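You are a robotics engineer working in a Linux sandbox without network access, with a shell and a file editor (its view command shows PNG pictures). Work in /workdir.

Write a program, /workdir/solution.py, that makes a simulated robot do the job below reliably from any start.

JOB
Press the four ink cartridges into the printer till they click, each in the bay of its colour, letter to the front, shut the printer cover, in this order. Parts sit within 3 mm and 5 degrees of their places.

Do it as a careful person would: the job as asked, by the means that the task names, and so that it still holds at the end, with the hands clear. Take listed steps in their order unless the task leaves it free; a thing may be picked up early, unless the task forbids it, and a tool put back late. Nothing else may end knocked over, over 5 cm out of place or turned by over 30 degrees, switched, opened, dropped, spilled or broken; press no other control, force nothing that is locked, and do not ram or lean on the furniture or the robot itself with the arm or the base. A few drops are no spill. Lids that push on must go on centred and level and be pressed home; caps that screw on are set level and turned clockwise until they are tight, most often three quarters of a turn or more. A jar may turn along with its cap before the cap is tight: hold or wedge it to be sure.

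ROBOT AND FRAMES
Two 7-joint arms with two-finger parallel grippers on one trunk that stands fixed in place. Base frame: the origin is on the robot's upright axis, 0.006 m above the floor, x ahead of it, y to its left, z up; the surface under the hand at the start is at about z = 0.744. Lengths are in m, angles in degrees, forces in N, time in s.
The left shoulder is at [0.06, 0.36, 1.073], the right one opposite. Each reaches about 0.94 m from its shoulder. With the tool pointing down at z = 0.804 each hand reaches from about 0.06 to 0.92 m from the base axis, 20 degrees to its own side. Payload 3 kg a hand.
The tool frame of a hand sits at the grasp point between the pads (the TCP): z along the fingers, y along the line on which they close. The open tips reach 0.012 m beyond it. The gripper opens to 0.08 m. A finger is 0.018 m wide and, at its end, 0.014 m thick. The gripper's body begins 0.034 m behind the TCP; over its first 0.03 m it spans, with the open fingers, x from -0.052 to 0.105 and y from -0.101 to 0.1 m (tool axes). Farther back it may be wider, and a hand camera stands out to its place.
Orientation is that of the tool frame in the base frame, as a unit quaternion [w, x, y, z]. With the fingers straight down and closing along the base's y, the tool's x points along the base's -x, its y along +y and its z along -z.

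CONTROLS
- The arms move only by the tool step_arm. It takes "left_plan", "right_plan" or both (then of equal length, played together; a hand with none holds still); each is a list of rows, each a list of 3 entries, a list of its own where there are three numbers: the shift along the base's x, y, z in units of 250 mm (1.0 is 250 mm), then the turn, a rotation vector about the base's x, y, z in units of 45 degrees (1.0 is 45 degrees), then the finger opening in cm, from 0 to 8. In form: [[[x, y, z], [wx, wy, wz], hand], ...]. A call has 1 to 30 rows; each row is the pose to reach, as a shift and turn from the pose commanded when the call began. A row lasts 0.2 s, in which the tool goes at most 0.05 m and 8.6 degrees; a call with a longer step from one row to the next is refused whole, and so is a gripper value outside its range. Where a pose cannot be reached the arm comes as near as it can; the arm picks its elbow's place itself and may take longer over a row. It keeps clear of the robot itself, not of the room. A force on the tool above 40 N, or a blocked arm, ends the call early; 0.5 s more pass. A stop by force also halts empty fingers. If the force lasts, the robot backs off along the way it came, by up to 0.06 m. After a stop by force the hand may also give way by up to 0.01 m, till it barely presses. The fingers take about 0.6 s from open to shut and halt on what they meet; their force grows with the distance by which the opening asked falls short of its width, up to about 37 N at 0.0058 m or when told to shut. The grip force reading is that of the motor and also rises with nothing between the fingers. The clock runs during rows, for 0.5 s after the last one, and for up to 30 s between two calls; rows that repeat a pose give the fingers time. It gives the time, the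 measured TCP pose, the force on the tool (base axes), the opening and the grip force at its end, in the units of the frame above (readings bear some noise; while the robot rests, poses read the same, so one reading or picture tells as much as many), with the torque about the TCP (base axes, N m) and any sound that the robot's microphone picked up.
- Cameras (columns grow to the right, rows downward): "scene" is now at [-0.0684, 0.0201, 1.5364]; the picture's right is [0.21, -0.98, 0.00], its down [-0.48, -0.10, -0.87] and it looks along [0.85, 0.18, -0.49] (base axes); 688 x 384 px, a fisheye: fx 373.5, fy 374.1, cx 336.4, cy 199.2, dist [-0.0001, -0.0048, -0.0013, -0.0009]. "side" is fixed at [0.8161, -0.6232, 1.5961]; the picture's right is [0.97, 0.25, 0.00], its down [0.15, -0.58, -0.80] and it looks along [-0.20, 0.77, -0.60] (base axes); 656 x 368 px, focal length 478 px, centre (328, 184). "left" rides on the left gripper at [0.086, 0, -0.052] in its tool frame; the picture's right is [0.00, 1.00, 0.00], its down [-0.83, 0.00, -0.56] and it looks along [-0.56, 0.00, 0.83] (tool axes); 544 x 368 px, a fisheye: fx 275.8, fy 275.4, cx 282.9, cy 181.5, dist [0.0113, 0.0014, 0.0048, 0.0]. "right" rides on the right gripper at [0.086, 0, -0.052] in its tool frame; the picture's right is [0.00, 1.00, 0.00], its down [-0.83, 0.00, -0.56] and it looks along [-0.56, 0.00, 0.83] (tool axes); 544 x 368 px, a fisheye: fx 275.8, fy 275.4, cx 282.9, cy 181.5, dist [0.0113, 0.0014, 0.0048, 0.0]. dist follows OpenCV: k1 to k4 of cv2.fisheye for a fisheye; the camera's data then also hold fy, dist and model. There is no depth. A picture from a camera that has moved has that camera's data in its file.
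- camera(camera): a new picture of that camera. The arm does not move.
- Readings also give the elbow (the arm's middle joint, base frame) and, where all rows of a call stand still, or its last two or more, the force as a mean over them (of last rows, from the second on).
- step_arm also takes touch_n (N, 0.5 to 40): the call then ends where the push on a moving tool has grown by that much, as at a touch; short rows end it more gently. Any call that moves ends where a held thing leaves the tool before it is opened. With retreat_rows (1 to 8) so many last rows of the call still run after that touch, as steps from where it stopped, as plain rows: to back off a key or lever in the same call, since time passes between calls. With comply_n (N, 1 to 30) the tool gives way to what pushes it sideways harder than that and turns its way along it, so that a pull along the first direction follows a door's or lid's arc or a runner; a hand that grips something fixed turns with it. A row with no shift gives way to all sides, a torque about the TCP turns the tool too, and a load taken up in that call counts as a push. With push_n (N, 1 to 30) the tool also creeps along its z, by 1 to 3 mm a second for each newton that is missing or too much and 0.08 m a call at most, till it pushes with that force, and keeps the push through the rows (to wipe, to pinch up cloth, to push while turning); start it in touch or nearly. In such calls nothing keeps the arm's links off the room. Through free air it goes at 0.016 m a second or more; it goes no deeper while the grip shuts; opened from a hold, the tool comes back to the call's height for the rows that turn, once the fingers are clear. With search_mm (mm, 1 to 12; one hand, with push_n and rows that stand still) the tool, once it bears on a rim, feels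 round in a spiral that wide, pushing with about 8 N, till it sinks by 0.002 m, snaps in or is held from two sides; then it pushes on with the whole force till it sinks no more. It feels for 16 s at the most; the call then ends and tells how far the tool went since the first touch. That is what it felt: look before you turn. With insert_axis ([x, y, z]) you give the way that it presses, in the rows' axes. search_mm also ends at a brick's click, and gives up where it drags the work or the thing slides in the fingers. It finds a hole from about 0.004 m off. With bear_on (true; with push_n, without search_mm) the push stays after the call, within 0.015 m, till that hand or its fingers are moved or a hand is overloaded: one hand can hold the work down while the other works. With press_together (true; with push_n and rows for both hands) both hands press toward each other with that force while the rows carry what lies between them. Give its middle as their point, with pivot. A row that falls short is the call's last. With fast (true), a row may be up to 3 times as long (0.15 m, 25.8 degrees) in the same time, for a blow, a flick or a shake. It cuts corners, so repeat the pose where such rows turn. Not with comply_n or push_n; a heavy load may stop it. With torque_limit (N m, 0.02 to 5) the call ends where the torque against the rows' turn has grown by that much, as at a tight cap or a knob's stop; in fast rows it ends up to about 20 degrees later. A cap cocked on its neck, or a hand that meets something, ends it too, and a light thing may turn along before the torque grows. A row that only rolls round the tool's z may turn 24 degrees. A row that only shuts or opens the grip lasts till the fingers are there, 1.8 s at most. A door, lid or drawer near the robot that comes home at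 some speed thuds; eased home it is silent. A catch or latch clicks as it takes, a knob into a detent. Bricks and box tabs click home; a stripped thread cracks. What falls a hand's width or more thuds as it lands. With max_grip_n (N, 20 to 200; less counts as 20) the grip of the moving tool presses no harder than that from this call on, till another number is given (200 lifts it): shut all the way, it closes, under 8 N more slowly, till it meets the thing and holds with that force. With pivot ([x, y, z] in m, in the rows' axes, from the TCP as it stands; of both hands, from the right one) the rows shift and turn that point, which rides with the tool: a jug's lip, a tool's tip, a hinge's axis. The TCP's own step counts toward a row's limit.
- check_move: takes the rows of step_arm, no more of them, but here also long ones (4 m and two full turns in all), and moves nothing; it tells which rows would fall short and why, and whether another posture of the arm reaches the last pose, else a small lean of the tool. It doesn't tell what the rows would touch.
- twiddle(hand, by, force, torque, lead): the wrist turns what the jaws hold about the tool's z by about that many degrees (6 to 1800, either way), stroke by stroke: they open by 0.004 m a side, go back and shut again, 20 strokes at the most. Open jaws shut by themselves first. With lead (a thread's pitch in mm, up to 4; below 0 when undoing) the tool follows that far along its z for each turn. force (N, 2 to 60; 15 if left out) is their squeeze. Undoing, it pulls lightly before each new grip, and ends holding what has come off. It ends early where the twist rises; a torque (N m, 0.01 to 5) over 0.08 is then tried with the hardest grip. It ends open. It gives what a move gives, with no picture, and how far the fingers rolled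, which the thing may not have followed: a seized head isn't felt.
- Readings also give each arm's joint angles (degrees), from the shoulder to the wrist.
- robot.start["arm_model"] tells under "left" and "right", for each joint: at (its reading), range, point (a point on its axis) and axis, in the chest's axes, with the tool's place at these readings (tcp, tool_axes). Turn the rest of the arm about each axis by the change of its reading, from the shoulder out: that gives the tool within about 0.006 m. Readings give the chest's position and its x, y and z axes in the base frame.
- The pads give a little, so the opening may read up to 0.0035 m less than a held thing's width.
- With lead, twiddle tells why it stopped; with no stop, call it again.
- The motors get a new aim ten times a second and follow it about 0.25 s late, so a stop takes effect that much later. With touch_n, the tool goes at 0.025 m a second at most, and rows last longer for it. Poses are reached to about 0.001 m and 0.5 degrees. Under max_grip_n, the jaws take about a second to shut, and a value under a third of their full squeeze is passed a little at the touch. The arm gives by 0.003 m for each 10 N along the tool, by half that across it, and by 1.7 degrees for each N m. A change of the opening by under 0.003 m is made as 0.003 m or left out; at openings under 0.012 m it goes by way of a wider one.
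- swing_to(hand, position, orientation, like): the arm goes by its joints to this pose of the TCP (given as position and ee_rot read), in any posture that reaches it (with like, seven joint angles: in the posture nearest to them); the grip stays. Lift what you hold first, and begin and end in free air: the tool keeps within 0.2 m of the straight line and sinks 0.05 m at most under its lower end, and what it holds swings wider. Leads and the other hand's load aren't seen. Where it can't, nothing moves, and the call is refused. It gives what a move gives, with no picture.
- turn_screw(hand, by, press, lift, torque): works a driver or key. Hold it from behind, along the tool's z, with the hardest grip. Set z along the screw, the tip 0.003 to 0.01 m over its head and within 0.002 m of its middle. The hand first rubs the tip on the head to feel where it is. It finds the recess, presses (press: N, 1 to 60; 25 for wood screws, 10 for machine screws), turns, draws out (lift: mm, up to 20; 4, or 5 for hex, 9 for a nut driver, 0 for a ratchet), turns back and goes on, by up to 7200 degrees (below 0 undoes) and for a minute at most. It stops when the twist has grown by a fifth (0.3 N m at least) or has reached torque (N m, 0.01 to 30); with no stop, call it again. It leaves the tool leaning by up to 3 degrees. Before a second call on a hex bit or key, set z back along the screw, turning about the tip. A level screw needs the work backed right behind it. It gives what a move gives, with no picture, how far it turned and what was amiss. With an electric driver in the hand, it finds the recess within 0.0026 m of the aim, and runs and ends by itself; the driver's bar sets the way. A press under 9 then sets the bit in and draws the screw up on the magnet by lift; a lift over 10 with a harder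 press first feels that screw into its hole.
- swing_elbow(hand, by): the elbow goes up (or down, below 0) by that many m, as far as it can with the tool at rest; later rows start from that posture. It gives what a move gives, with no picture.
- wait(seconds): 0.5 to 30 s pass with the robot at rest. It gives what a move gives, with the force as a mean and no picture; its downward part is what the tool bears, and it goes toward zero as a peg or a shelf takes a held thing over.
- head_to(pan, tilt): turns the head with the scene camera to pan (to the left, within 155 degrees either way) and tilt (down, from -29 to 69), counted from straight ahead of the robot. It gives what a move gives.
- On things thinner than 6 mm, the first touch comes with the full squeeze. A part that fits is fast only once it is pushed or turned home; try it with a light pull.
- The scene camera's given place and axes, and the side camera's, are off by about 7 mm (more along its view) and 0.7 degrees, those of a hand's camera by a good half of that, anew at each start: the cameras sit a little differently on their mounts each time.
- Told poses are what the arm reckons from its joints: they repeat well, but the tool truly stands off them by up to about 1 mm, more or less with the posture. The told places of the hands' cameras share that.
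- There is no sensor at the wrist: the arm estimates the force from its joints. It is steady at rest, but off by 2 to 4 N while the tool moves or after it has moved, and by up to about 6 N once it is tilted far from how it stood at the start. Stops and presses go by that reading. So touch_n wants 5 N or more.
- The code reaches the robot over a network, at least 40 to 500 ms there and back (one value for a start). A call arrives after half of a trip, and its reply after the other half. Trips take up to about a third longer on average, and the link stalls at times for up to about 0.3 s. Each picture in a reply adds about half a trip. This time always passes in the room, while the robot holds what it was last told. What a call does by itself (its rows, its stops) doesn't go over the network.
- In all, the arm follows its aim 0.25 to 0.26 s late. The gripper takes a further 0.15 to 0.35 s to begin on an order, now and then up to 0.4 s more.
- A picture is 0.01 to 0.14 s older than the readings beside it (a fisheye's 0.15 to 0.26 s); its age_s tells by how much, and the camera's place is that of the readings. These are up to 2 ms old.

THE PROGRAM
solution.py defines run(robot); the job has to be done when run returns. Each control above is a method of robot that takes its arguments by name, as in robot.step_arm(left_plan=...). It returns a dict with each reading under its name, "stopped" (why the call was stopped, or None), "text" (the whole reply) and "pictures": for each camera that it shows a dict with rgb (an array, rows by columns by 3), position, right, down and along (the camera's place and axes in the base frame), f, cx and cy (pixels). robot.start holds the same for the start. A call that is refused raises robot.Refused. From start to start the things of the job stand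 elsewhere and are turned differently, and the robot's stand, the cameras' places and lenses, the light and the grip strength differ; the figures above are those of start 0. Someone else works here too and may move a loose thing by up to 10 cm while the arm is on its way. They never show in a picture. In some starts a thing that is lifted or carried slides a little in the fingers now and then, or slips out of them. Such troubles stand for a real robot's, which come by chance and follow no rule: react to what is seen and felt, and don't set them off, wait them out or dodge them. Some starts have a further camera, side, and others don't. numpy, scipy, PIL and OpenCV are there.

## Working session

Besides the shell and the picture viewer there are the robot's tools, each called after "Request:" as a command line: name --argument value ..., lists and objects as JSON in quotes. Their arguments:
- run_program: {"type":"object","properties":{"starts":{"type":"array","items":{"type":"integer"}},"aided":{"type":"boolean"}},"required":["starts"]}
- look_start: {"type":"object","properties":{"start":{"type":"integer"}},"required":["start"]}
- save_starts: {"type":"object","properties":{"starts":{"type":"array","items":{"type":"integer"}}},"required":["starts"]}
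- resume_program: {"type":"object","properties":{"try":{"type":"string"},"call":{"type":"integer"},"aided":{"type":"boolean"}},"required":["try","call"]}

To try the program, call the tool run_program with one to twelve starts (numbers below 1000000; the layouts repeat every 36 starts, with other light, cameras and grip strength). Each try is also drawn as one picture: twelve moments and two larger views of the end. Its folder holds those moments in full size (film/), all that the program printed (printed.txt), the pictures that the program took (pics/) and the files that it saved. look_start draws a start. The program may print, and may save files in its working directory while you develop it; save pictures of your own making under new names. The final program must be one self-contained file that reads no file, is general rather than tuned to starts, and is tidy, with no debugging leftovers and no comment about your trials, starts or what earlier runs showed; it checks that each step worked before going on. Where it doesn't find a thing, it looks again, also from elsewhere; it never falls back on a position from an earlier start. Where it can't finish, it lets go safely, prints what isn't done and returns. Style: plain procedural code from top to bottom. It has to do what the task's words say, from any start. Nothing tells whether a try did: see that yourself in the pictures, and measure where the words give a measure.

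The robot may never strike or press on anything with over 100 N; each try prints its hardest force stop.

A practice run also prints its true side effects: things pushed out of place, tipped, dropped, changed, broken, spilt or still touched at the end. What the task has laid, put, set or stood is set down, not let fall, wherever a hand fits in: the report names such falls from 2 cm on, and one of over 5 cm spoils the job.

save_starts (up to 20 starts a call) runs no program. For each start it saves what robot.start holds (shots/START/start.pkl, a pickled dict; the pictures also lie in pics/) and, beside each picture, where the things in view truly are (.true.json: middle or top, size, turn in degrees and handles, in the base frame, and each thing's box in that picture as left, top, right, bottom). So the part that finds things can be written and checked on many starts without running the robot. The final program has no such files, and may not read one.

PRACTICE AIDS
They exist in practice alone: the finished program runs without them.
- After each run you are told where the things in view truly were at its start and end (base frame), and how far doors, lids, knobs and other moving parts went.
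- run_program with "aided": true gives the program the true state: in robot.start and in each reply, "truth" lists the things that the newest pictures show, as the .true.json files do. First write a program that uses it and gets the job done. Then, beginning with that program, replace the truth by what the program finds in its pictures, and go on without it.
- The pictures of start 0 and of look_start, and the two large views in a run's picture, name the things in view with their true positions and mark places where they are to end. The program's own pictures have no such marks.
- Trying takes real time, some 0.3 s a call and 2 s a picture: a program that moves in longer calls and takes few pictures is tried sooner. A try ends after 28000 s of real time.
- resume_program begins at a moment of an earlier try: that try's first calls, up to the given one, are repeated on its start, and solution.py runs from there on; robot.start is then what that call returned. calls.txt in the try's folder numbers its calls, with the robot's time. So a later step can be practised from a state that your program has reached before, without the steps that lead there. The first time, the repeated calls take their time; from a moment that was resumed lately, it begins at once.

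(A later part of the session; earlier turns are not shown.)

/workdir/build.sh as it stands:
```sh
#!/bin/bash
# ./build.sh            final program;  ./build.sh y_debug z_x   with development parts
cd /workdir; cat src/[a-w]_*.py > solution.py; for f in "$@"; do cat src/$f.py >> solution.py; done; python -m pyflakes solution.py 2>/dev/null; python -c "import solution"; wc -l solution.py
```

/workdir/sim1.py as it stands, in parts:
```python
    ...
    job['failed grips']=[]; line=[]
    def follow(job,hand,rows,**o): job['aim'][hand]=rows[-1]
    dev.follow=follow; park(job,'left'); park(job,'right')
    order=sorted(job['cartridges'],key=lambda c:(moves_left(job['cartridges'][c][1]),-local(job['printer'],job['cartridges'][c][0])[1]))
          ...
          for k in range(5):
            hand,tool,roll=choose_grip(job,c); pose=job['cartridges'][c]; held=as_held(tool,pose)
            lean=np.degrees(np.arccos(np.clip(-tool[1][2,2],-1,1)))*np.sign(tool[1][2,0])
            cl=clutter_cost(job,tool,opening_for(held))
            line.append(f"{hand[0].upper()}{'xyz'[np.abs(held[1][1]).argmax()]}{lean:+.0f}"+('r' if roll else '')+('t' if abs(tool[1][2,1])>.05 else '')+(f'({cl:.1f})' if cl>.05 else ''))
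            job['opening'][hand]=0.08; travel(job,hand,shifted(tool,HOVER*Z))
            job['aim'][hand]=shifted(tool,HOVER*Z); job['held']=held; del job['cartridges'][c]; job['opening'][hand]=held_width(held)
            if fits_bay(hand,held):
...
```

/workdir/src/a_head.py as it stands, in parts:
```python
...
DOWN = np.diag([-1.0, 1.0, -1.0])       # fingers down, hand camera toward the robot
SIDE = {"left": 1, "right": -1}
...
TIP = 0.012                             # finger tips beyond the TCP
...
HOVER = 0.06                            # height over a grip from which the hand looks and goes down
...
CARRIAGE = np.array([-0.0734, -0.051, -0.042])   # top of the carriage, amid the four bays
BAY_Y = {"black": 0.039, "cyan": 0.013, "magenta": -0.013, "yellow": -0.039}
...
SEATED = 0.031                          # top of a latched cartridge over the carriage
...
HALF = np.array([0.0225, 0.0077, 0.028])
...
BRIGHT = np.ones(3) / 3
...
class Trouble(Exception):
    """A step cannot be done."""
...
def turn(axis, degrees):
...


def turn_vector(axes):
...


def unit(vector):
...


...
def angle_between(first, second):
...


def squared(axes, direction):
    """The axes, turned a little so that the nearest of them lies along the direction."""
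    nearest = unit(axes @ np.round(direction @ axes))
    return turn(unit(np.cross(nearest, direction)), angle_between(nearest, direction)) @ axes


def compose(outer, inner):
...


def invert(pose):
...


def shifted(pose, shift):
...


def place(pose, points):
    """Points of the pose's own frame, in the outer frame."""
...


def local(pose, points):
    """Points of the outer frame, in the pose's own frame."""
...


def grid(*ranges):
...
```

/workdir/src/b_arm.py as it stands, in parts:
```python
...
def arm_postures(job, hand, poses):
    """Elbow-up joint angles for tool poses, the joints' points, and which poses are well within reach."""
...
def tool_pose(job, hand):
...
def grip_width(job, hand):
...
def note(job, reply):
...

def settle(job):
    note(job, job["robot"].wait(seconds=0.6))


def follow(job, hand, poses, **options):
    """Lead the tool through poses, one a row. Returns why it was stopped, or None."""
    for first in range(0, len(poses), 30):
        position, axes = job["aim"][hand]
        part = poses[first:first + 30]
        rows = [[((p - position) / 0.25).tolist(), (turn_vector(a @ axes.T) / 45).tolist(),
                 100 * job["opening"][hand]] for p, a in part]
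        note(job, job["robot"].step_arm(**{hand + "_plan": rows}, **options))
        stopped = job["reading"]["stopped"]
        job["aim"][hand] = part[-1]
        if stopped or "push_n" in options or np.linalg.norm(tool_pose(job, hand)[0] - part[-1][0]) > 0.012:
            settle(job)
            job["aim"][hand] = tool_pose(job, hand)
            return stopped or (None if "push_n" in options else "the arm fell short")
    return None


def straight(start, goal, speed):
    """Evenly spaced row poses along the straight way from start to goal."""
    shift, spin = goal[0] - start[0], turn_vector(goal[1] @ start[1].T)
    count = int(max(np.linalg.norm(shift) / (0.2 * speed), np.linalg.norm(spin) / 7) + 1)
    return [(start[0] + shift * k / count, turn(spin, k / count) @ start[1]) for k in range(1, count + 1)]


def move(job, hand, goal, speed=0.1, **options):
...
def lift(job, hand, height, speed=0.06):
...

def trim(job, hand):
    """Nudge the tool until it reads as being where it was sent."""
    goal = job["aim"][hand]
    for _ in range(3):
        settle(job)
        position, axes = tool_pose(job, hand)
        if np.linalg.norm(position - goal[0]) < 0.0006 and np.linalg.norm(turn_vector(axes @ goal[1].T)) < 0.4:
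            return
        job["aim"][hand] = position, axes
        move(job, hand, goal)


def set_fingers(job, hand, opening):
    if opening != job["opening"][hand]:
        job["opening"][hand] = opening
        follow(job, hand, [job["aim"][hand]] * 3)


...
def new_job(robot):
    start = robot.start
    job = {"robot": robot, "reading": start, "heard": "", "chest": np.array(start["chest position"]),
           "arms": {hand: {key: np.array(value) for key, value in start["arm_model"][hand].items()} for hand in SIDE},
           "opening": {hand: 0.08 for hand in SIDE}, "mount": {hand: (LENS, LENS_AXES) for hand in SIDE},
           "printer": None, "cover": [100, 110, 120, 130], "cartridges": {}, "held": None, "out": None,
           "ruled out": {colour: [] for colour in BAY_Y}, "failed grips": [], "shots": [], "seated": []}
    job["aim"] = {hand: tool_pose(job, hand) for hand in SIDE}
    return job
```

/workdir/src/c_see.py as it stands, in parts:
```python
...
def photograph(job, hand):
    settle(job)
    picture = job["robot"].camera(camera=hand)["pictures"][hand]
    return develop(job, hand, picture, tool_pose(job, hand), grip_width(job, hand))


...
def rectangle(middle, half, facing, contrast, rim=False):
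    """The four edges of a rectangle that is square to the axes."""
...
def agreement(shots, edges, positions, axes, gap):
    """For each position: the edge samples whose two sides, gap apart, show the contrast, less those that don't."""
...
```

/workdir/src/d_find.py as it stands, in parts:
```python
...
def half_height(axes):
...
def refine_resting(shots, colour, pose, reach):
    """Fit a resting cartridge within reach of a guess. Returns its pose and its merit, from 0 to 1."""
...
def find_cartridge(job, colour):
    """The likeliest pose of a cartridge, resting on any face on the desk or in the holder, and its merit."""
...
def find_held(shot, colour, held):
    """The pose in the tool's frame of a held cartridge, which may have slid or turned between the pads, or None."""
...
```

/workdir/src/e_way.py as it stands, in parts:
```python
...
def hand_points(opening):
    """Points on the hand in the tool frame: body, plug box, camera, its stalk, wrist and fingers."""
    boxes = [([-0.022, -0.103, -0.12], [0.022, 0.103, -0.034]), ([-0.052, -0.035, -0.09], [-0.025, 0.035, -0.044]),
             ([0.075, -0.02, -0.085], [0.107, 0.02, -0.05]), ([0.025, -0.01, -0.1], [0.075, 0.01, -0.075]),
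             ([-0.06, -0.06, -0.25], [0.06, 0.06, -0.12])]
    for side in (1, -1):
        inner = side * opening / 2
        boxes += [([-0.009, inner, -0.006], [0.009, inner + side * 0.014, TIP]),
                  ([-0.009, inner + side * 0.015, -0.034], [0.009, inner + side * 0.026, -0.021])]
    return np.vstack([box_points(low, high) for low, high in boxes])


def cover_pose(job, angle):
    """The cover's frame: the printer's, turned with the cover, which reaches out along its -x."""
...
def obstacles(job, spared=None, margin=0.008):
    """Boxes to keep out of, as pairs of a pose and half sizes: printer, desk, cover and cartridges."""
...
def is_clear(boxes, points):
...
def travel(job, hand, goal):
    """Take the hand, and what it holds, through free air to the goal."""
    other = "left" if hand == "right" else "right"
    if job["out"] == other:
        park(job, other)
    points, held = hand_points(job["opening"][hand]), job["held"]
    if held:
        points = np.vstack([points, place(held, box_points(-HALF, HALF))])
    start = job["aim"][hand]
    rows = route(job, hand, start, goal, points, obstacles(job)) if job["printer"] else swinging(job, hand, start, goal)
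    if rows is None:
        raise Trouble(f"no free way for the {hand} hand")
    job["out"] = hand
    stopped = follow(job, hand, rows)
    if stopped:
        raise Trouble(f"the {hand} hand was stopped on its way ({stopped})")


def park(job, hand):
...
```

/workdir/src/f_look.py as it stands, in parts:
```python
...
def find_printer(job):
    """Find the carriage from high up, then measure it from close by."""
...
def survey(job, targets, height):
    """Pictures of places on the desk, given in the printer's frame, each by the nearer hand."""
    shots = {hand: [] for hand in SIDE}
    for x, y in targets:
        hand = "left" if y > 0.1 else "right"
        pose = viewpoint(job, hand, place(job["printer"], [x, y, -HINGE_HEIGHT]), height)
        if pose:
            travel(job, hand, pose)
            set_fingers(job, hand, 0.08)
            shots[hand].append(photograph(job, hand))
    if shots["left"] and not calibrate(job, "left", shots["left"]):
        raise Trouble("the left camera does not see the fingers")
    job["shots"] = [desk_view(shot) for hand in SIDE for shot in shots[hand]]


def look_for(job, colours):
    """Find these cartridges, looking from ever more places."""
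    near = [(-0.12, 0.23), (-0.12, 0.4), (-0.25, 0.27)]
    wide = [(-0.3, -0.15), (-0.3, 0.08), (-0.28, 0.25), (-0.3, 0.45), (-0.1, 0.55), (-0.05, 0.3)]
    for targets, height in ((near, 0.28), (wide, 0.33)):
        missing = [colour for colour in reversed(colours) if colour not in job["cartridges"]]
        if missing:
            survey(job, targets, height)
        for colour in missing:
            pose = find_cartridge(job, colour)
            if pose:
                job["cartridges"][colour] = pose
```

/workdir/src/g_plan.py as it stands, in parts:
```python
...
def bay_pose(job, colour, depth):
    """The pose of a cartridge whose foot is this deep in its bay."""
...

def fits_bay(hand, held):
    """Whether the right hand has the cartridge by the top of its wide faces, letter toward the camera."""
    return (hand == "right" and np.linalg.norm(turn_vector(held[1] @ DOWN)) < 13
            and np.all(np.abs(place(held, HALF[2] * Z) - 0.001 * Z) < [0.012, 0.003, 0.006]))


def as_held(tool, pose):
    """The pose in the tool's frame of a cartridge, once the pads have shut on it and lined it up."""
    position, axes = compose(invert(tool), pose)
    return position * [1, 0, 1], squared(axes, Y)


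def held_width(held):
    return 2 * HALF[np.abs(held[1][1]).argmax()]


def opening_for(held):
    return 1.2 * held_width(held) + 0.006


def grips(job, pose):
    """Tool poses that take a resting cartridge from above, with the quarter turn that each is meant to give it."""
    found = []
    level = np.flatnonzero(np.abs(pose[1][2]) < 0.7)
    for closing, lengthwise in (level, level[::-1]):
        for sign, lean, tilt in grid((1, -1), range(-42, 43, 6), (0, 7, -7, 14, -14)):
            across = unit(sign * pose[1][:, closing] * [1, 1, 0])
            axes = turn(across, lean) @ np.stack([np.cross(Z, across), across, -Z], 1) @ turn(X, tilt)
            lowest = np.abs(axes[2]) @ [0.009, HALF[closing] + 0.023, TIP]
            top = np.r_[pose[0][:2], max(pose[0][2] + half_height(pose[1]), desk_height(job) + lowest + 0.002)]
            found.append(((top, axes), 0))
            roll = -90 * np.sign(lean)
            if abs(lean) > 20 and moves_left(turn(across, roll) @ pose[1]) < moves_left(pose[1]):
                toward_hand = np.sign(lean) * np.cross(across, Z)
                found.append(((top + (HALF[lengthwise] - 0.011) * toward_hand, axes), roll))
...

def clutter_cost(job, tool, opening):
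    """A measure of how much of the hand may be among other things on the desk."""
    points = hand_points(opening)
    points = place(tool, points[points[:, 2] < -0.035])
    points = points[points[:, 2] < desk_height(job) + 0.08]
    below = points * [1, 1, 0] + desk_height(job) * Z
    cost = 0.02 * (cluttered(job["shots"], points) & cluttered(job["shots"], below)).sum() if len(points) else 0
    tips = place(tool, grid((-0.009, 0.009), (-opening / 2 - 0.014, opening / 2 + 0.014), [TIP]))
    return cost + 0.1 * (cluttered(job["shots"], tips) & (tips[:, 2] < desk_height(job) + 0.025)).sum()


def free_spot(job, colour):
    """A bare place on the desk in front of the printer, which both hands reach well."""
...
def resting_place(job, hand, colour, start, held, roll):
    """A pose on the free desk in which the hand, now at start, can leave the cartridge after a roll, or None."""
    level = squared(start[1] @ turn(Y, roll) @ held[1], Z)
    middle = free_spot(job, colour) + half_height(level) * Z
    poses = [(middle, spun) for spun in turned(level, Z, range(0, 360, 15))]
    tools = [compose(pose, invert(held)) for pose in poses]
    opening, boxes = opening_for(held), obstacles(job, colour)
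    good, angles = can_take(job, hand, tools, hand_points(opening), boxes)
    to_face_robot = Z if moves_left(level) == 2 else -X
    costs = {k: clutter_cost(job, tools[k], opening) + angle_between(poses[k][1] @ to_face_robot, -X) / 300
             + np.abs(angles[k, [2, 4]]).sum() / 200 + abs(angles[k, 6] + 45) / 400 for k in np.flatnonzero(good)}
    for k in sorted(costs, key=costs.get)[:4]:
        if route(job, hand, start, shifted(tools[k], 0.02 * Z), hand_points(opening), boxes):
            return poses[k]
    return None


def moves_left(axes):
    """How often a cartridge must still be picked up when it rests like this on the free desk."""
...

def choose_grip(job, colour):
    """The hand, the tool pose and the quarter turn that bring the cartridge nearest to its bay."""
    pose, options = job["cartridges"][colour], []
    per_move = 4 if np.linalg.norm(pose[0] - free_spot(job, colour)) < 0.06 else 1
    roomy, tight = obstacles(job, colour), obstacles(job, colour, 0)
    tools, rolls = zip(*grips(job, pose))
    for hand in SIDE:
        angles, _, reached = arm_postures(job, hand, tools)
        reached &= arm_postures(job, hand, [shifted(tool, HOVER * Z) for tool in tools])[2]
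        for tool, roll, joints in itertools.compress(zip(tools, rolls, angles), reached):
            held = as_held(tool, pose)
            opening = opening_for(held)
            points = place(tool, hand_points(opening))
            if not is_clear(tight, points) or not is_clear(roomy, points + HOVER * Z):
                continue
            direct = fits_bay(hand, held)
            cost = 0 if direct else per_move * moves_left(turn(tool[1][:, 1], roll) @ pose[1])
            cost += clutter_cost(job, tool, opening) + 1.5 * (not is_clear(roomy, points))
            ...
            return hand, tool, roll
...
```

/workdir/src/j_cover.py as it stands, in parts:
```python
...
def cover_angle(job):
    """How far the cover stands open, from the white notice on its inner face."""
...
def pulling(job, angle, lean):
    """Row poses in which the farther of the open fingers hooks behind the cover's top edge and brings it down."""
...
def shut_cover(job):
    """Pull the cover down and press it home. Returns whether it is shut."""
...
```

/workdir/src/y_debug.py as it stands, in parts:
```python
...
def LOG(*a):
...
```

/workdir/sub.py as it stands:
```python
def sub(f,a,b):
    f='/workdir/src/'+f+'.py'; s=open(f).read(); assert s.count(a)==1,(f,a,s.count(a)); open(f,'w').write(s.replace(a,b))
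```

```bash
cd /workdir && python - <<'E'
from sub import sub
def cut(f,a,b,new):
    f='src/'+f+'.py'; s=open(f).read(); i=s.index(a); j=s.index(b,i) if b else len(s); open(f,'w').write(s[:i]+new+s[j:])
open('sub.py','a').write('''def cut(f,a,b,new):
    f='/workdir/src/'+f+'.py'; s=open(f).read(); i=s.index(a); j=s.index(b,i) if b else len(s); open(f,'w').write(s[:i]+new+s[j:])
''')
sub('a_head','    nearest = unit(axes @ np.round(direction @ axes))','    nearest = max([*axes.T, *-axes.T], key=direction.dot)')
cut('b_arm','def follow(','def straight(','''def follow(job, hand, poses, **options):
    """Lead the tool through poses, one a row. Returns why it was stopped, or None."""
    for first in range(0, len(poses), 30):
        position, axes = job["aim"][hand]
        part = poses[first:first + 30]
        rows = [[((p - position) / 0.25).tolist(), (turn_vector(a @ axes.T) / 45).tolist(),
                 100 * job["opening"][hand]] for p, a in part]
        note(job, job["robot"].step_arm(**{hand + "_plan": rows}, **options))
        job["aim"][hand] = part[-1]
        fell_short = np.linalg.norm(tool_pose(job, hand)[0] - part[-1][0]) > 0.02
        stopped = job["reading"]["stopped"] or ("the arm fell short" if fell_short else None)
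        if stopped or "push_n" in options:
            settle(job, hand)
        if job["held"] and (grip_width(job, hand) < 0.01 or job["reading"][hand + "_grip_force"] < 3):
            job["opening"][hand], job["held"] = opening_for(job["held"]), None
            raise Trouble(f"the {job['colour']} cartridge slipped out of the fingers")
        if stopped:
            return stopped
    return None


''')
cut('b_arm','def settle(','def follow(','''def settle(job, hand):
    """Let the arm come to rest, and reckon further moves from where it truly is."""
    note(job, job["robot"].wait(seconds=0.6))
    job["aim"][hand] = tool_pose(job, hand)


''')
cut('b_arm','def trim(','def set_fingers(','''def lower(job, hand, goal, speed=0.025):
    """Go down to the goal unless something is felt twice running. Returns how far above it the tool has stayed."""
    if move(job, hand, goal, speed, touch_n=7):
        move(job, hand, goal, 0.012, touch_n=7)
    return tool_pose(job, hand)[0][2] - goal[0][2]


''')
sub('b_arm','"held": None, "out": None,','"held": None, "colour": None, "out": None,')
sub('b_arm','"seated": []}','"seated": [],\n           "setbacks": []}')
sub('c_see','    settle(job)\n','    settle(job, hand)\n')
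sub('e_way','hand_points(job["opening"][hand]), job["held"]','hand_points(max(job["opening"][hand], round(grip_width(job, hand), 2))), job["held"]')
sub('f_look','''            travel(job, hand, pose)
            set_fingers(job, hand, 0.08)
''','''            job["opening"][hand] = 0.08
            travel(job, hand, pose)
''')
cut('f_look','def look_for(',None,'''def look_for(job, colours):
    """Find these cartridges, looking from ever more places. A doubtful find counts only for want of a better one."""
    near = [(-0.12, 0.23), (-0.12, 0.4), (-0.25, 0.27)]
    wide = [(-0.1, -0.28), (-0.28, -0.15), (-0.26, 0.03), (-0.28, 0.2), (-0.3, 0.42), (-0.1, 0.55), (-0.08, 0.33), (0.08, 0.28)]
    doubtful = {}
    for targets, height in ((near, 0.28), (wide, 0.3)):
        missing = [colour for colour in reversed(colours) if colour not in job["cartridges"]]
        if missing:
            survey(job, targets, height)
        for colour in missing:
            pose, merit = find_cartridge(job, colour)
            if merit > 0.36:
                (job["cartridges"] if merit > 0.52 else doubtful)[colour] = pose
    job["cartridges"] = doubtful | job["cartridges"]
''')
cut('g_plan','def fits_bay(','def clutter_cost(','''def fits_bay(hand, held):
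    """Whether the right hand has the cartridge by the top of its wide faces, letter toward the camera."""
    return (hand == "right" and np.all(np.abs(turn_vector(held[1] @ DOWN)) < [4, 15, 4])
            and np.all(np.abs(place(held, HALF[2] * Z) + 0.001 * Z) < [0.012, 0.003, 0.0065]))


def opening_for(held):
    return round(min(0.08, 2.4 * np.abs(held[1][1]) @ HALF + 0.006), 3)


def grips(pose, twists, tilts):
    """Ways to take a resting cartridge from above: the tool pose, the quarter turn to give it, and a cost.

    The hand may lean about the line on which it shuts. Twisting or tilting that line sets the pads askew.
    """
    found = []
    level = np.argsort(np.abs(pose[1][2]))[:2]
    bottom, top = pose[0][2] - half_height(pose[1]), pose[0][2] + half_height(pose[1])
    for closing, lengthwise in (level, level[::-1]):
        for sign, lean, twist, tilt in grid((1, -1), range(-54, 55, 6), twists, tilts):
            across = turn(Z, twist) @ unit(sign * pose[1][:, closing] * [1, 1, 0])
            axes = turn(across, lean) @ np.stack([np.cross(Z, across), across, -Z], 1) @ turn(X, tilt)
            lowest = bottom + np.abs(axes[2]) @ [0.009, HALF[closing] + 0.023, TIP] + 0.002
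            cost = abs(lean) / 150 + abs(twist) / 20 + abs(tilt) / 7
            for height in {max(lowest, top - 0.004), max(lowest, top - 0.014)}:
                found.append(((np.r_[pose[0][:2], height], axes), 0, cost + 20 * (height - top)))
            roll = -90 * np.sign(lean)
            if abs(lean) > 20 and not twist and moves_left(turn(across, roll) @ pose[1]) < moves_left(pose[1]):
                end = pose[0] + (HALF[lengthwise] - 0.013) * np.sign(lean) * np.cross(across, Z)
                found.append(((np.r_[end[:2], max(lowest, top - 0.014)], axes), roll, cost))
    return found


''')
sub('g_plan','''    to_face_robot = Z if moves_left(level) == 2 else -X
    costs = {k: clutter_cost(job, tools[k], opening) + angle_between(poses[k][1] @ to_face_robot, -X) / 300
''','''    to_face_robot = Z if moves_left(level) == 2 else -X
    robot = unit(np.array([-1, -0.6 * np.sign(middle[1]), 0]))
    costs = {k: clutter_cost(job, tools[k], opening) + angle_between(poses[k][1] @ to_face_robot, robot) / 150
''')
sub('g_plan','sorted(costs, key=costs.get)[:4]','sorted(costs, key=costs.get)[:8]')
cut('g_plan','def choose_grip(',None,'''def usable_grips(job, colour, candidates):
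    """Those grips that a hand reaches and has room for, as (hand, tool pose, quarter turn), the best first."""
    pose, options = job["cartridges"][colour], []
    per_move = 4 if np.linalg.norm(pose[0] - free_spot(job, colour)) < 0.06 else 1.2
    roomy, tight = obstacles(job, colour), obstacles(job, colour, 0)
    tools = [candidate[0] for candidate in candidates]
    for hand in SIDE:
        angles, _, reached = arm_postures(job, hand, tools)
        reached &= arm_postures(job, hand, [shifted(tool, HOVER * Z) for tool in tools])[2]
        for (tool, roll, cost), joints in itertools.compress(zip(candidates, angles), reached):
            held = compose(invert(tool), pose)
            points = place(tool, hand_points(opening_for(held)))
            failed = any(np.allclose(tool[0], tried[0], atol=0.008) and np.allclose(tool[1], tried[1], atol=0.15)
                         for tried in job["failed grips"])
            if failed or not is_clear(tight, points) or not is_clear(roomy, points + HOVER * Z):
                continue
            if not fits_bay(hand, held):
                cost += per_move * moves_left(turn(tool[1][:, 1], roll) @ pose[1])
            cost += clutter_cost(job, tool, opening_for(held)) + 1.5 * (not is_clear(roomy, points))
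            cost += max(0, 65 - joints[3]) / 100 + abs(joints[6] + 45) / 2000 + 0.05 * (hand != "right")
            options.append((cost, (hand, tool, roll)))
    return [grip for _, grip in sorted(options, key=lambda option: option[0])]


def choose_grip(job, colour):
    """The hand, the tool pose and the quarter turn that bring the cartridge nearest to its bay."""
    pose = job["cartridges"][colour]
    for twists, tilts in (([0], [0]), (range(-30, 46, 15), range(-14, 15, 7))):
        for hand, tool, roll in usable_grips(job, colour, grips(pose, twists, tilts))[:30]:
            held = compose(invert(tool), pose)
            if fits_bay(hand, held) or resting_place(job, hand, colour, shifted(tool, HOVER * Z), held, roll):
                LOG("grip", colour, hand, roll, fits_bay(hand, held), local(job["printer"], pose[0]) * 1000, "up", pose[1][2], "closing", held[1][1], "tool up", tool[1][2])
                return hand, tool, roll
    job["failed grips"] = []
    raise Trouble(f"no hand can take the {colour} cartridge where it is")
''')
sub('e_way','''                  ([-0.009, inner + side * 0.015, -0.034]''','''                  ([-0.009, inner + side * 0.01, -0.02], [0.009, inner + side * 0.02, -0.012]),
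                  ([-0.009, inner + side * 0.015, -0.034]''')
E
cat > src/h_carry.py <<'E'


# ---------------------------------------------------------------- moving cartridges

def look_down_at(job, hand, colour):
    """Measure a resting cartridge from the hand that hovers over it. Returns how far off it was."""
    before = job["cartridges"][colour]
    pose, merit = refine_resting([photograph(job, hand)], colour, before, 0.016)
    LOG("hover", colour, (pose[0] - before[0]) * 1000, turn_vector(pose[1] @ before[1].T), round(merit, 2))
    if merit < 0.4:
        job["ruled out"][colour].append(before[0])
        raise Trouble(f"the {colour} cartridge is no longer where it was seen")
    job["cartridges"][colour] = np.r_[pose[0][:2], before[0][2]], squared(pose[1], Z)
    return np.linalg.norm(place(pose, np.diag(HALF)) - place(before, np.diag(HALF)), axis=1).max()


def look_in_hand(job, hand, colour):
    """Measure how the cartridge sits between the fingers. Returns whether it was made out."""
    held = find_held(photograph(job, hand), colour, job["held"])
    job["held"] = held or job["held"]
    return held is not None


def let_go(job, hand):
    opening, job["held"] = max(opening_for(job["held"]), min(0.08, grip_width(job, hand) + 0.008)), None
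    set_fingers(job, hand, opening)
    lift(job, hand, 0.045)


def pick_up(job, colour):
    """Take a cartridge and lift it. Returns the hand and the quarter turn that it is to give the cartridge."""
    for _ in range(3):
        hand, tool, roll = choose_grip(job, colour)
        held = compose(invert(tool), job["cartridges"][colour])
        job["opening"][hand] = 0.08
        travel(job, hand, shifted(tool, HOVER * Z))
        if look_down_at(job, hand, colour) < 0.007:
            break
    else:
        raise Trouble(f"the {colour} cartridge does not stay where it is seen")
    tool = compose(job["cartridges"][colour], invert(held))
    move(job, hand, shifted(tool, HOVER * Z))
    set_fingers(job, hand, opening_for(held))
    left = lower(job, hand, tool)
    if left < 0.005:
        set_fingers(job, hand, 0)
    LOG("shut", round(left * 1000, 1), grip_width(job, hand), job["reading"][hand + "_grip_force"], job["reading"][hand + "_force"])
    if not 0.012 < grip_width(job, hand) < opening_for(held) - 0.003:
        job["failed grips"].append(tool)
        set_fingers(job, hand, opening_for(held))
        raise Trouble(f"the fingers did not get hold of the {colour} cartridge")
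    job["held"] = held
    del job["cartridges"][colour]
    if lift(job, hand, HOVER + 0.005):
        raise Trouble(f"the hand was stopped while lifting the {colour} cartridge")
    return hand, roll


def set_down(job, hand, colour, roll):
    """Leave the held cartridge on the free desk, where it can be taken in a better grip."""
    for _ in range(3):
        planned = job["held"]
        pose = resting_place(job, hand, colour, job["aim"][hand], planned, roll)
        if pose is None:
            raise Trouble(f"there is no place to set the {colour} cartridge down")
        travel(job, hand, compose(shifted(pose, 0.02 * Z), invert(planned)))
        seen, roll = look_in_hand(job, hand, colour), 0
        if np.linalg.norm(turn_vector(job["held"][1] @ planned[1].T)) < 8:
            break
    left = lower(job, hand, compose(shifted(pose, -(0.002 if seen else 0.015) * Z), invert(job["held"])), 0.015)
    LOG("set", round(left * 1000, 1), job["reading"][hand + "_force"])
    let_go(job, hand)
    if not seen:
        raise Trouble(f"the {colour} cartridge was not made out in the hand")
    job["cartridges"][colour] = pose


def off_bay(job, colour):
    """For the held cartridge's foot: its depth in the bay and its distance from the bay's axis; and its slant."""
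    pose = compose(invert(bay_pose(job, colour, 0)), compose(tool_pose(job, "right"), job["held"]))
    foot = place(pose, -HALF[2] * Z)
    return -HALF[2] - foot[2], np.linalg.norm(foot[:2]), np.linalg.norm(turn_vector(pose[1]))


def put_in_bay(job, colour):
    """Set the held cartridge into the mouth of its bay. Returns False, still holding it, if it needs another grip."""
    travel(job, "right", compose(bay_pose(job, colour, -0.035), invert(job["held"])))
    job["heard"], lined_up = "", False
    lowest = place(job["printer"], CARRIAGE)[2] + SEATED + TIP + 0.001
    for _ in range(8):
        if not look_in_hand(job, "right", colour):
            break
        depth, aside, slant = off_bay(job, colour)
        LOG("off bay", round(depth * 1000, 1), round(aside * 1000, 1), round(slant, 1))
        if depth > 0.004 and aside < 0.003 and slant < 5:
            let_go(job, "right")
            return True
        if not fits_bay("right", job["held"]):
            break
        over = compose(bay_pose(job, colour, -0.004), invert(job["held"]))
        if depth > -0.002:
            lift(job, "right", depth + 0.008)
        move(job, "right", (np.r_[over[0][:2], job["aim"]["right"][0][2]], over[1]))
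        if -0.007 < depth < -0.002:
            lower(job, "right", (np.r_[over[0][:2], lowest], over[1]), 0.012)
            if off_bay(job, colour)[0] < 0.003:
                follow(job, "right", [job["aim"]["right"]] * 3, push_n=6, search_mm=3, insert_axis=[0, 0, -1])
                LOG("searched", off_bay(job, colour))
        elif lower(job, "right", over) > 0.012:
            lift(job, "right", 0.03)
            raise Trouble(f"something is in the way over the {colour} bay")
    lift(job, "right", 0.06)
    return False


def press(job, tool):
    """Press down with the right hand, ever more firmly, on what is home at this tool pose. Returns whether it is."""
    start = job["aim"]["right"]
    for beyond in (0.004, 0.008, 0.012, 0.016):
        stopped = move(job, "right", shifted(tool, -beyond * Z), 0.012, touch_n=34)
        height = tool_pose(job, "right")[0][2] - tool[0][2]
        clicked = "snap" in job["heard"] or "click" in job["heard"]
        LOG("press", job["heard"], round(height * 1000, 1), job["reading"]["right_force"])
        if clicked or stopped:
            break
    move(job, "right", start)
    return -0.003 < height < (0.004 if clicked else 0.001)


def latch(job, colour):
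    """Press a cartridge that stands in its bay until it clicks."""
    tool = compose(job["printer"], (CARRIAGE + [0, BAY_Y[colour], SEATED + TIP], DOWN))
    set_fingers(job, "right", 0)
    move(job, "right", shifted(tool, 0.025 * Z))
    if not press(job, tool):
        raise Trouble(f"the {colour} cartridge did not click into its bay")
    job["seated"].append(colour)
E
python - <<'E'
from sub import sub,cut
cut('j_cover','def cover_angle(','def pulling(','''def cover_angle(job):
    """How far the cover stands open, from the white notice on its inner face, or None if that is not to be seen."""
    notice = rectangle([-0.084, 0, -0.002], [0.036, 0.102, 0], -Z, BRIGHT)
    angles = np.arange(50, 135, 0.5)
    job["opening"]["right"] = 0.08
    for x, lean in ((-0.08, 8), (-0.24, 25)):
        travel(job, "right", compose(job["printer"], ([x, CARRIAGE[1], 0.21], turn(Y, -lean) @ DOWN)))
        shot = photograph(job, "right")
        scores = [agreement([shot], notice, job["printer"][0][None], cover_pose(job, angle)[1], 0.005)[0] for angle in angles]
        LOG("cover", angles[np.argmax(scores)], round(max(scores)), len(notice))
        if max(scores) > 0.25 * len(notice):
            return angles[np.argmax(scores)]
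    return None


''')
cut('j_cover','def shut_cover(',None,'''def shut_cover(job):
    """Pull the cover down and press it until it clicks."""
    angle = cover_angle(job) or 75
    job["cover"] = [angle]
    for lean in range(0, 37, 6):
        rows = pulling(job, angle, lean)
        if arm_postures(job, "right", [shifted(rows[0], 0.07 * Z), *rows])[2].all():
            break
    else:
        raise Trouble("the cover is out of reach")
    travel(job, "right", shifted(rows[0], 0.07 * Z))
    if lower(job, "right", rows[0]) > 0.008:
        raise Trouble("the finger did not get behind the cover")
    job["heard"], job["cover"] = "", range(0, 131, 10)
    if follow(job, "right", rows):
        raise Trouble("the cover did not come down")
    LOG("pulled", lean, job["heard"], job["reading"]["right_force"])
    lift(job, "right", 0.03)
    tool = compose(job["printer"], ([-0.145, 0, TIP], turn(Z, 90) @ DOWN))
    job["opening"]["right"] = 0
    move(job, "right", shifted(tool, 0.045 * Z))
    if not press(job, tool):
        raise Trouble("the cover did not click shut")
    job["cover"] = []
''')
E
cat > src/w_run.py <<'E'


# ---------------------------------------------------------------- the job

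def load_cartridge(job, colour):
    """Bring a cartridge into its bay, setting it down on the way as often as it needs a better grip."""
    job["colour"] = colour
    for _ in range(5):
        hand, roll = pick_up(job, colour)
        if fits_bay(hand, job["held"]) and put_in_bay(job, colour):
            latch(job, colour)
            return
        set_down(job, hand, colour, roll)
    raise Trouble(f"the {colour} cartridge could not be brought into a good grip")


def load_cartridges(job):
    """Load all that are still out: those that gave no trouble first, standing before lying, outer before inner."""
    job["cartridges"] = {}
    look_for(job, [colour for colour in BAY_Y if colour not in job["seated"]])
    ranks = {colour: (job["setbacks"].count(colour) // 2, moves_left(pose[1]), -local(job["printer"], pose[0])[1])
             for colour, pose in job["cartridges"].items()}
    for colour in sorted(ranks, key=ranks.get):
        load_cartridge(job, colour)
    for colour in BAY_Y:
        if colour not in job["seated"]:
            job["colour"], job["ruled out"][colour] = colour, []
            raise Trouble(f"the {colour} cartridge was not found")


def free_hand(job):
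    """After a setback: raise the hand that is out, and set down what it still holds."""
    if job["out"]:
        lift(job, job["out"], 0.06)
    if job["held"]:
        set_down(job, job["out"], job["colour"], 0)


def run(robot):
    job = new_job(robot)
    while job["cover"] and len(job["setbacks"]) < 10:
        try:
            free_hand(job)
            if not job["printer"]:
                find_printer(job)
            load_cartridges(job)
            shut_cover(job)
        except (Trouble, robot.Refused) as trouble:
            LOG("TROUBLE", trouble)
            job["setbacks"].append(job["colour"])
    try:
        free_hand(job)
        park(job, job["out"] or "right")
    except (Trouble, robot.Refused) as trouble:
        print(trouble)
    for colour in BAY_Y:
        if colour not in job["seated"]:
            print(f"Not done: the {colour} cartridge is not in its bay.")
    print("Not done: the cover is not shut." if job["cover"] else "Done.")
E
python - <<'E'
s=open('sim1.py').read().replace('as_held(tool,pose)','compose(invert(tool),pose)').replace("job['opening'][hand]=held_width(held)","job['opening'][hand]=opening_for(held)").replace("dev.follow=follow;","dev.follow=follow; dev.grip_width=lambda j,h:0;")
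s=s.replace("+('r' if roll else '')","+('r' if roll else '')+('d' if held[0][2]<0.018 else '')")
open('sim1.py','w').write(s)
E
sed -i 's/job\["heard"\], lined_up = "", False/job["heard"] = ""/' src/h_carry.py
./build.sh y_debug; export OMP_NUM_THREADS=1; python sim1.py $(seq 0 17) > v/l1.txt 2>&1 & python sim1.py $(seq 18 35) > v/l2.txt 2>&1; wait; cat v/l1.txt v/l2.txt | grep -E "^(0|5|7|9|10|13|14|16|18|21|22|27|30|34) |!!|rror"
```

```text
1117 solution.py
0 | y Ry-6 | b Ry+0 | m Lx+0d Ry+0 | c Lx-12d Ry+0 2
5 | b Ry+0 | m Lx+0d Ry+0 | c Lx-18d(0.2) Ry+0 | y Rx-30rd(0.7) Ry+0 5
7 | b Ry+0 | m Lx+0d Ry+0 | c Lx-18d(0.2) Ry+0 | y Lz-12d(0.4) Rx-24rd(0.5) Ry+0 4
9 | y Ry+0 | m Lx+0d Ry+0 | c Lx-18d(0.2) Ry+0 | b Rx-24rd(0.4) Ry+0 4
10 | y Lx+6d Ry+0 | b Lx+6d Ry+0 | m Lx+0d Ry+0 | c Lx+24(0.1) Ry+0 4
13 | y Ry-12 | m Lx+0d Ry+0 | c Lx-30(0.5) Ry+0 | b !!no hand can take the black cartridge where it is 5
14 | b Ry+12 | m Lx+0d Ry+0 | c Lx-12d(0.1) Ry+0 | y Rz-6d Lx-24rd(0.1) Ry+0 4
16 | y Ry+0 | m Ry+0 | c Ry+12 | b Lx-6d(0.4) Lx-24rd(1.4) Ry+0 3
18 | y Lx+0d Ry+0 | m Lx+0d Ry+0 | c Lx-18d(0.3) Ry+0 | b Lx-24rd(0.9) Ry+0 5
21 | y Ry+0 | b Ry+0 | c Lx+0d Ry+0 | m Ly-48d Ry+0 13
22 | y Ly+0d Ry+0 | b Lx+0d Ry+0 | m Ry-12 | c Ry+12 3
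27 | b Lx+0d Ry+0 | y Ry+0 | m Ry+0 | c Ry+0d Ry+0 3
30 | y Ry+0 | b Ry+0 | m Ry+0 | c Lx-6d Ry+0 2
34 | b Ry+0 | m Lx+0d Ry+0 | c Lx-6d Ry+0 | y Lx-24rd(0.8) Ry+0 4
```

```bash
cd /workdir && ls && cat build.sh && wc -l src/* && cat src/a_head.py src/b_arm.py
```

```text
ba0.py
ba1.py
ba2.py
ba3.py
ba4.py
ba5.pkl
ba5.py
build.sh
cam.py
dev.py
fg.py
lg.sh
lib0.py
mont.py
mount0.npy
pics
runs
shots
show.py
sim0.py
sim1.py
sim2.py
solution.py
src
start0
sub.py
summ.py
t1.py
t10.py
t11.py
t12.py
t13.py
t14.py
t15.py
t2.py
t3.py
t4.py
t5.py
t6.py
t7.py
t8.py
t9.py
top.py
v
vw.py
#!/bin/bash
# ./build.sh            final program;  ./build.sh y_debug z_x   with development parts
cd /workdir; cat src/[a-w]_*.py > solution.py; for f in "$@"; do cat src/$f.py >> solution.py; done; python -m pyflakes solution.py 2>/dev/null; python -c "import solution"; wc -l solution.py
  107 src/a_head.py
  139 src/b_arm.py
  153 src/c_see.py
  146 src/d_find.py
  106 src/e_way.py
   65 src/f_look.py
  127 src/g_plan.py
  137 src/h_carry.py
   56 src/j_cover.py
   59 src/w_run.py
   45 src/x_collect.py
   22 src/y_debug.py
    6 src/z_survey.py
 1168 total
"""Press four ink cartridges into the bays of their colours, then shut the printer cover.

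Lengths are in metres and angles in degrees. A pose is a pair (position, 3x3 axes).
Printer frame: origin in the middle of the cover's hinge, x to the back, y to the left, z up.
Cartridge frame: origin in the middle of the body, axes like the printer's when it sits in its bay.
"""
import functools
import itertools

import cv2
import numpy as np
from scipy.spatial.transform import Rotation

X, Y, Z = np.eye(3)
DOWN = np.diag([-1.0, 1.0, -1.0])       # fingers down, hand camera toward the robot
SIDE = {"left": 1, "right": -1}

# The robot.
TIP = 0.012                             # finger tips beyond the TCP
LENS = np.array([0.0866, 0.0, -0.052])  # hand camera in the tool frame, as drawn
LENS_AXES = Rotation.from_euler("xyz", [-34.2, 0, 90], degrees=True).as_matrix()
HOVER = 0.06                            # height over a grip from which the hand looks and goes down

DESK = 0.75                             # rough height of the desk, only to begin looking

# The printer.
HINGE_HEIGHT = 0.139                    # over the desk
PRINTER_MIDDLE = np.array([-0.03, 0.0, -0.071])
PRINTER_HALF = np.array([0.13, 0.178, 0.068])
CARRIAGE = np.array([-0.0734, -0.051, -0.042])   # top of the carriage, amid the four bays
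BAY_Y = {"black": 0.039, "cyan": 0.013, "magenta": -0.013, "yellow": -0.039}
LABEL_X = -0.0335                       # colour labels, from the middle of the bays
SEATED = 0.031                          # top of a latched cartridge over the carriage
COVER_LENGTH = 0.151
COVER_HALF_WIDTH = 0.138
TAB_LENGTH = 0.166

# The cartridges.
HALF = np.array([0.0225, 0.0077, 0.028])
LABEL_MIDDLE = 0.008                    # the white label on the top, behind the middle
CHAMFER = 0.0015                        # round the foot
HOLDER_FLOOR = 0.005                    # a cartridge in the holder stands this much over the desk

# Weights of red, green and blue that bring out each colour.
BRIGHT = np.ones(3) / 3
INK = {"black": -BRIGHT, "cyan": np.array([-1, 0.5, 0.5]),
       "magenta": np.array([0.5, -1, 0.5]), "yellow": np.array([0.5, 0.5, -1])}


class Trouble(Exception):
    """A step cannot be done."""


# ---------------------------------------------------------------- geometry

def turn(axis, degrees):
    return Rotation.from_rotvec(np.asarray(axis, float) * degrees, degrees=True).as_matrix()


def turn_vector(axes):
    return Rotation.from_matrix(axes).as_rotvec(degrees=True)


def unit(vector):
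    return vector / (np.linalg.norm(vector, axis=-1, keepdims=True) + 1e-12)


def heading(vector):
    return np.degrees(np.arctan2(vector[..., 1], vector[..., 0]))


def angle_between(first, second):
    return np.degrees(np.arccos(np.clip(first @ second, -1, 1)))


def squared(axes, direction):
    """The axes, turned a little so that the nearest of them lies along the direction."""
    nearest = max([*axes.T, *-axes.T], key=direction.dot)
    return turn(unit(np.cross(nearest, direction)), angle_between(nearest, direction)) @ axes


def compose(outer, inner):
    return outer[0] + outer[1] @ inner[0], outer[1] @ inner[1]


def invert(pose):
    return -pose[0] @ pose[1], pose[1].T


def shifted(pose, shift):
    return pose[0] + shift, pose[1]


def place(pose, points):
    """Points of the pose's own frame, in the outer frame."""
    return pose[0] + np.asarray(points, float) @ pose[1].T


def local(pose, points):
    """Points of the outer frame, in the pose's own frame."""
    return (np.asarray(points, float) - pose[0]) @ pose[1]


def grid(*ranges):
    return np.array(list(itertools.product(*ranges)), float)


# ---------------------------------------------------------------- the arms

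def shoulder(job, hand):
    return job["chest"] + job["arms"][hand]["point"][0]


def arm_chain(job, hand, angles):
    """For rows of joint angles: the joints' points and axes, the TCP and the tool's axes."""
    arm = job["arms"][hand]
    spin = np.tile(np.eye(3), (len(angles), 1, 1))
    shift = np.tile(job["chest"], (len(angles), 1))
    points, axes = [], []
    for point, axis, change in zip(arm["point"], arm["axis"], (angles - arm["at"]).T):
        points.append(spin @ point + shift)
        axes.append(spin @ axis)
        spin = spin @ turn(np.outer(change, axis), 1)
        shift = points[-1] - spin @ point
    return np.stack(points, 1), np.stack(axes, 1), spin @ arm["tcp"] + shift, spin @ arm["tool_axes"].T


def arm_postures(job, hand, poses):
    """Elbow-up joint angles for tool poses, the joints' points, and which poses are well within reach."""
    goal = np.array([pose[0] for pose in poses])
    goal_axes = np.array([pose[1] for pose in poses])
    bearing = heading(goal - shoulder(job, hand))
    angles = np.tile([0.0, 25.0, 0.0, 95.0, 0.0, 60.0, 0.0], (len(poses), 1))
    angles[:, 0] = -SIDE[hand] * bearing
    angles[:, 6] = SIDE[hand] * (heading(goal_axes[:, :, 1]) - 90 - bearing)
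    upright = np.array([0, 0, 0.3, 0, 0.1, 0, 0])
    for step in range(30):
        points, axes, tcp, tool = arm_chain(job, hand, angles)
        miss = np.hstack([goal - tcp, 0.2 * np.radians(turn_vector(goal_axes @ tool.transpose(0, 2, 1)))])
        slopes = np.concatenate([np.cross(axes, tcp[:, None] - points), 0.2 * axes], 2)
        ease = -np.radians(angles) * upright * (step < 22)
        rest = miss - np.einsum("nj,njk->nk", ease, slopes)
        normal = slopes.transpose(0, 2, 1) @ slopes + 2e-4 * np.eye(6)
        change = np.degrees(ease + (slopes @ np.linalg.solve(normal, rest[..., None]))[..., 0])
        angles += change / np.maximum(1, np.abs(change).max(1, keepdims=True) / 20)
    angles[:, 6] = (angles[:, 6] + 225) % 360 - 225
    low, high = job["arms"][hand]["range"].T
    good = (np.linalg.norm(miss, axis=1) < 0.002) & (np.abs(angles[:, 2]) < 50) & (angles[:, 3] > 43)
    return angles, points, good & np.all((angles > low + 5) & (angles < high - 5), 1)


def tool_pose(job, hand):
    w, x, y, z = job["reading"][hand + "_ee_rot"]
    return np.array(job["reading"][hand + "_position"]), Rotation.from_quat([x, y, z, w]).as_matrix()


def grip_width(job, hand):
    return job["reading"][hand + "_grip_width"]


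def note(job, reply):
    job["reading"] = reply
    job["heard"] += str(reply.get("heard") or "")


def settle(job, hand):
    """Let the arm come to rest, and reckon further moves from where it truly is."""
    note(job, job["robot"].wait(seconds=0.6))
    job["aim"][hand] = tool_pose(job, hand)


def follow(job, hand, poses, **options):
    """Lead the tool through poses, one a row. Returns why it was stopped, or None."""
    for first in range(0, len(poses), 30):
        position, axes = job["aim"][hand]
        part = poses[first:first + 30]
        rows = [[((p - position) / 0.25).tolist(), (turn_vector(a @ axes.T) / 45).tolist(),
                 100 * job["opening"][hand]] for p, a in part]
        note(job, job["robot"].step_arm(**{hand + "_plan": rows}, **options))
        job["aim"][hand] = part[-1]
        fell_short = np.linalg.norm(tool_pose(job, hand)[0] - part[-1][0]) > 0.02
        stopped = job["reading"]["stopped"] or ("the arm fell short" if fell_short else None)
        if stopped or "push_n" in options:
            settle(job, hand)
        if job["held"] and (grip_width(job, hand) < 0.01 or job["reading"][hand + "_grip_force"] < 3):
            job["opening"][hand], job["held"] = opening_for(job["held"]), None
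            raise Trouble(f"the {job['colour']} cartridge slipped out of the fingers")
        if stopped:
            return stopped
    return None


def straight(start, goal, speed):
    """Evenly spaced row poses along the straight way from start to goal."""
    shift, spin = goal[0] - start[0], turn_vector(goal[1] @ start[1].T)
    count = int(max(np.linalg.norm(shift) / (0.2 * speed), np.linalg.norm(spin) / 7) + 1)
    return [(start[0] + shift * k / count, turn(spin, k / count) @ start[1]) for k in range(1, count + 1)]


def move(job, hand, goal, speed=0.1, **options):
    return follow(job, hand, straight(job["aim"][hand], goal, speed), **options)


def lift(job, hand, height, speed=0.06):
    return move(job, hand, shifted(job["aim"][hand], height * Z), speed)


def lower(job, hand, goal, speed=0.025):
    """Go down to the goal unless something is felt twice running. Returns how far above it the tool has stayed."""
    if move(job, hand, goal, speed, touch_n=7):
        move(job, hand, goal, 0.012, touch_n=7)
    return tool_pose(job, hand)[0][2] - goal[0][2]


def set_fingers(job, hand, opening):
    if opening != job["opening"][hand]:
        job["opening"][hand] = opening
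        follow(job, hand, [job["aim"][hand]] * 3)


def swinging(job, hand, start, goal):
    """Row poses from start to goal that turn the hand the way round which its last joint allows."""
    ends = []
    for position, axes in (start, goal):
        lean = unit(np.cross(axes[:, 2], Z)) * angle_between(axes[:, 2], -Z)
        middle = heading(position - shoulder(job, hand)) - 45 * SIDE[hand]
        yaw = heading((turn(lean, -1) @ axes)[:, 1]) - 90
        ends.append(np.r_[position, lean, middle + (yaw - middle + 180) % 360 - 180])
    change = ends[1] - ends[0]
    count = int(max(np.linalg.norm(change[:3]) / 0.035, np.linalg.norm(change[3:]) / 6.5) + 1)
    rows = [ends[0] + change * k / count for k in range(1, count + 1)]
    return [(row[:3], turn(row[3:6], 1) @ turn(Z, row[6]) @ DOWN) for row in rows]


def new_job(robot):
    start = robot.start
    job = {"robot": robot, "reading": start, "heard": "", "chest": np.array(start["chest position"]),
           "arms": {hand: {key: np.array(value) for key, value in start["arm_model"][hand].items()} for hand in SIDE},
           "opening": {hand: 0.08 for hand in SIDE}, "mount": {hand: (LENS, LENS_AXES) for hand in SIDE},
           "printer": None, "cover": [100, 110, 120, 130], "cartridges": {}, "held": None, "colour": None, "out": None,
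           "ruled out": {colour: [] for colour in BAY_Y}, "failed grips": [], "shots": [], "seated": [],
           "setbacks": []}
    job["aim"] = {hand: tool_pose(job, hand) for hand in SIDE}
    return job
```

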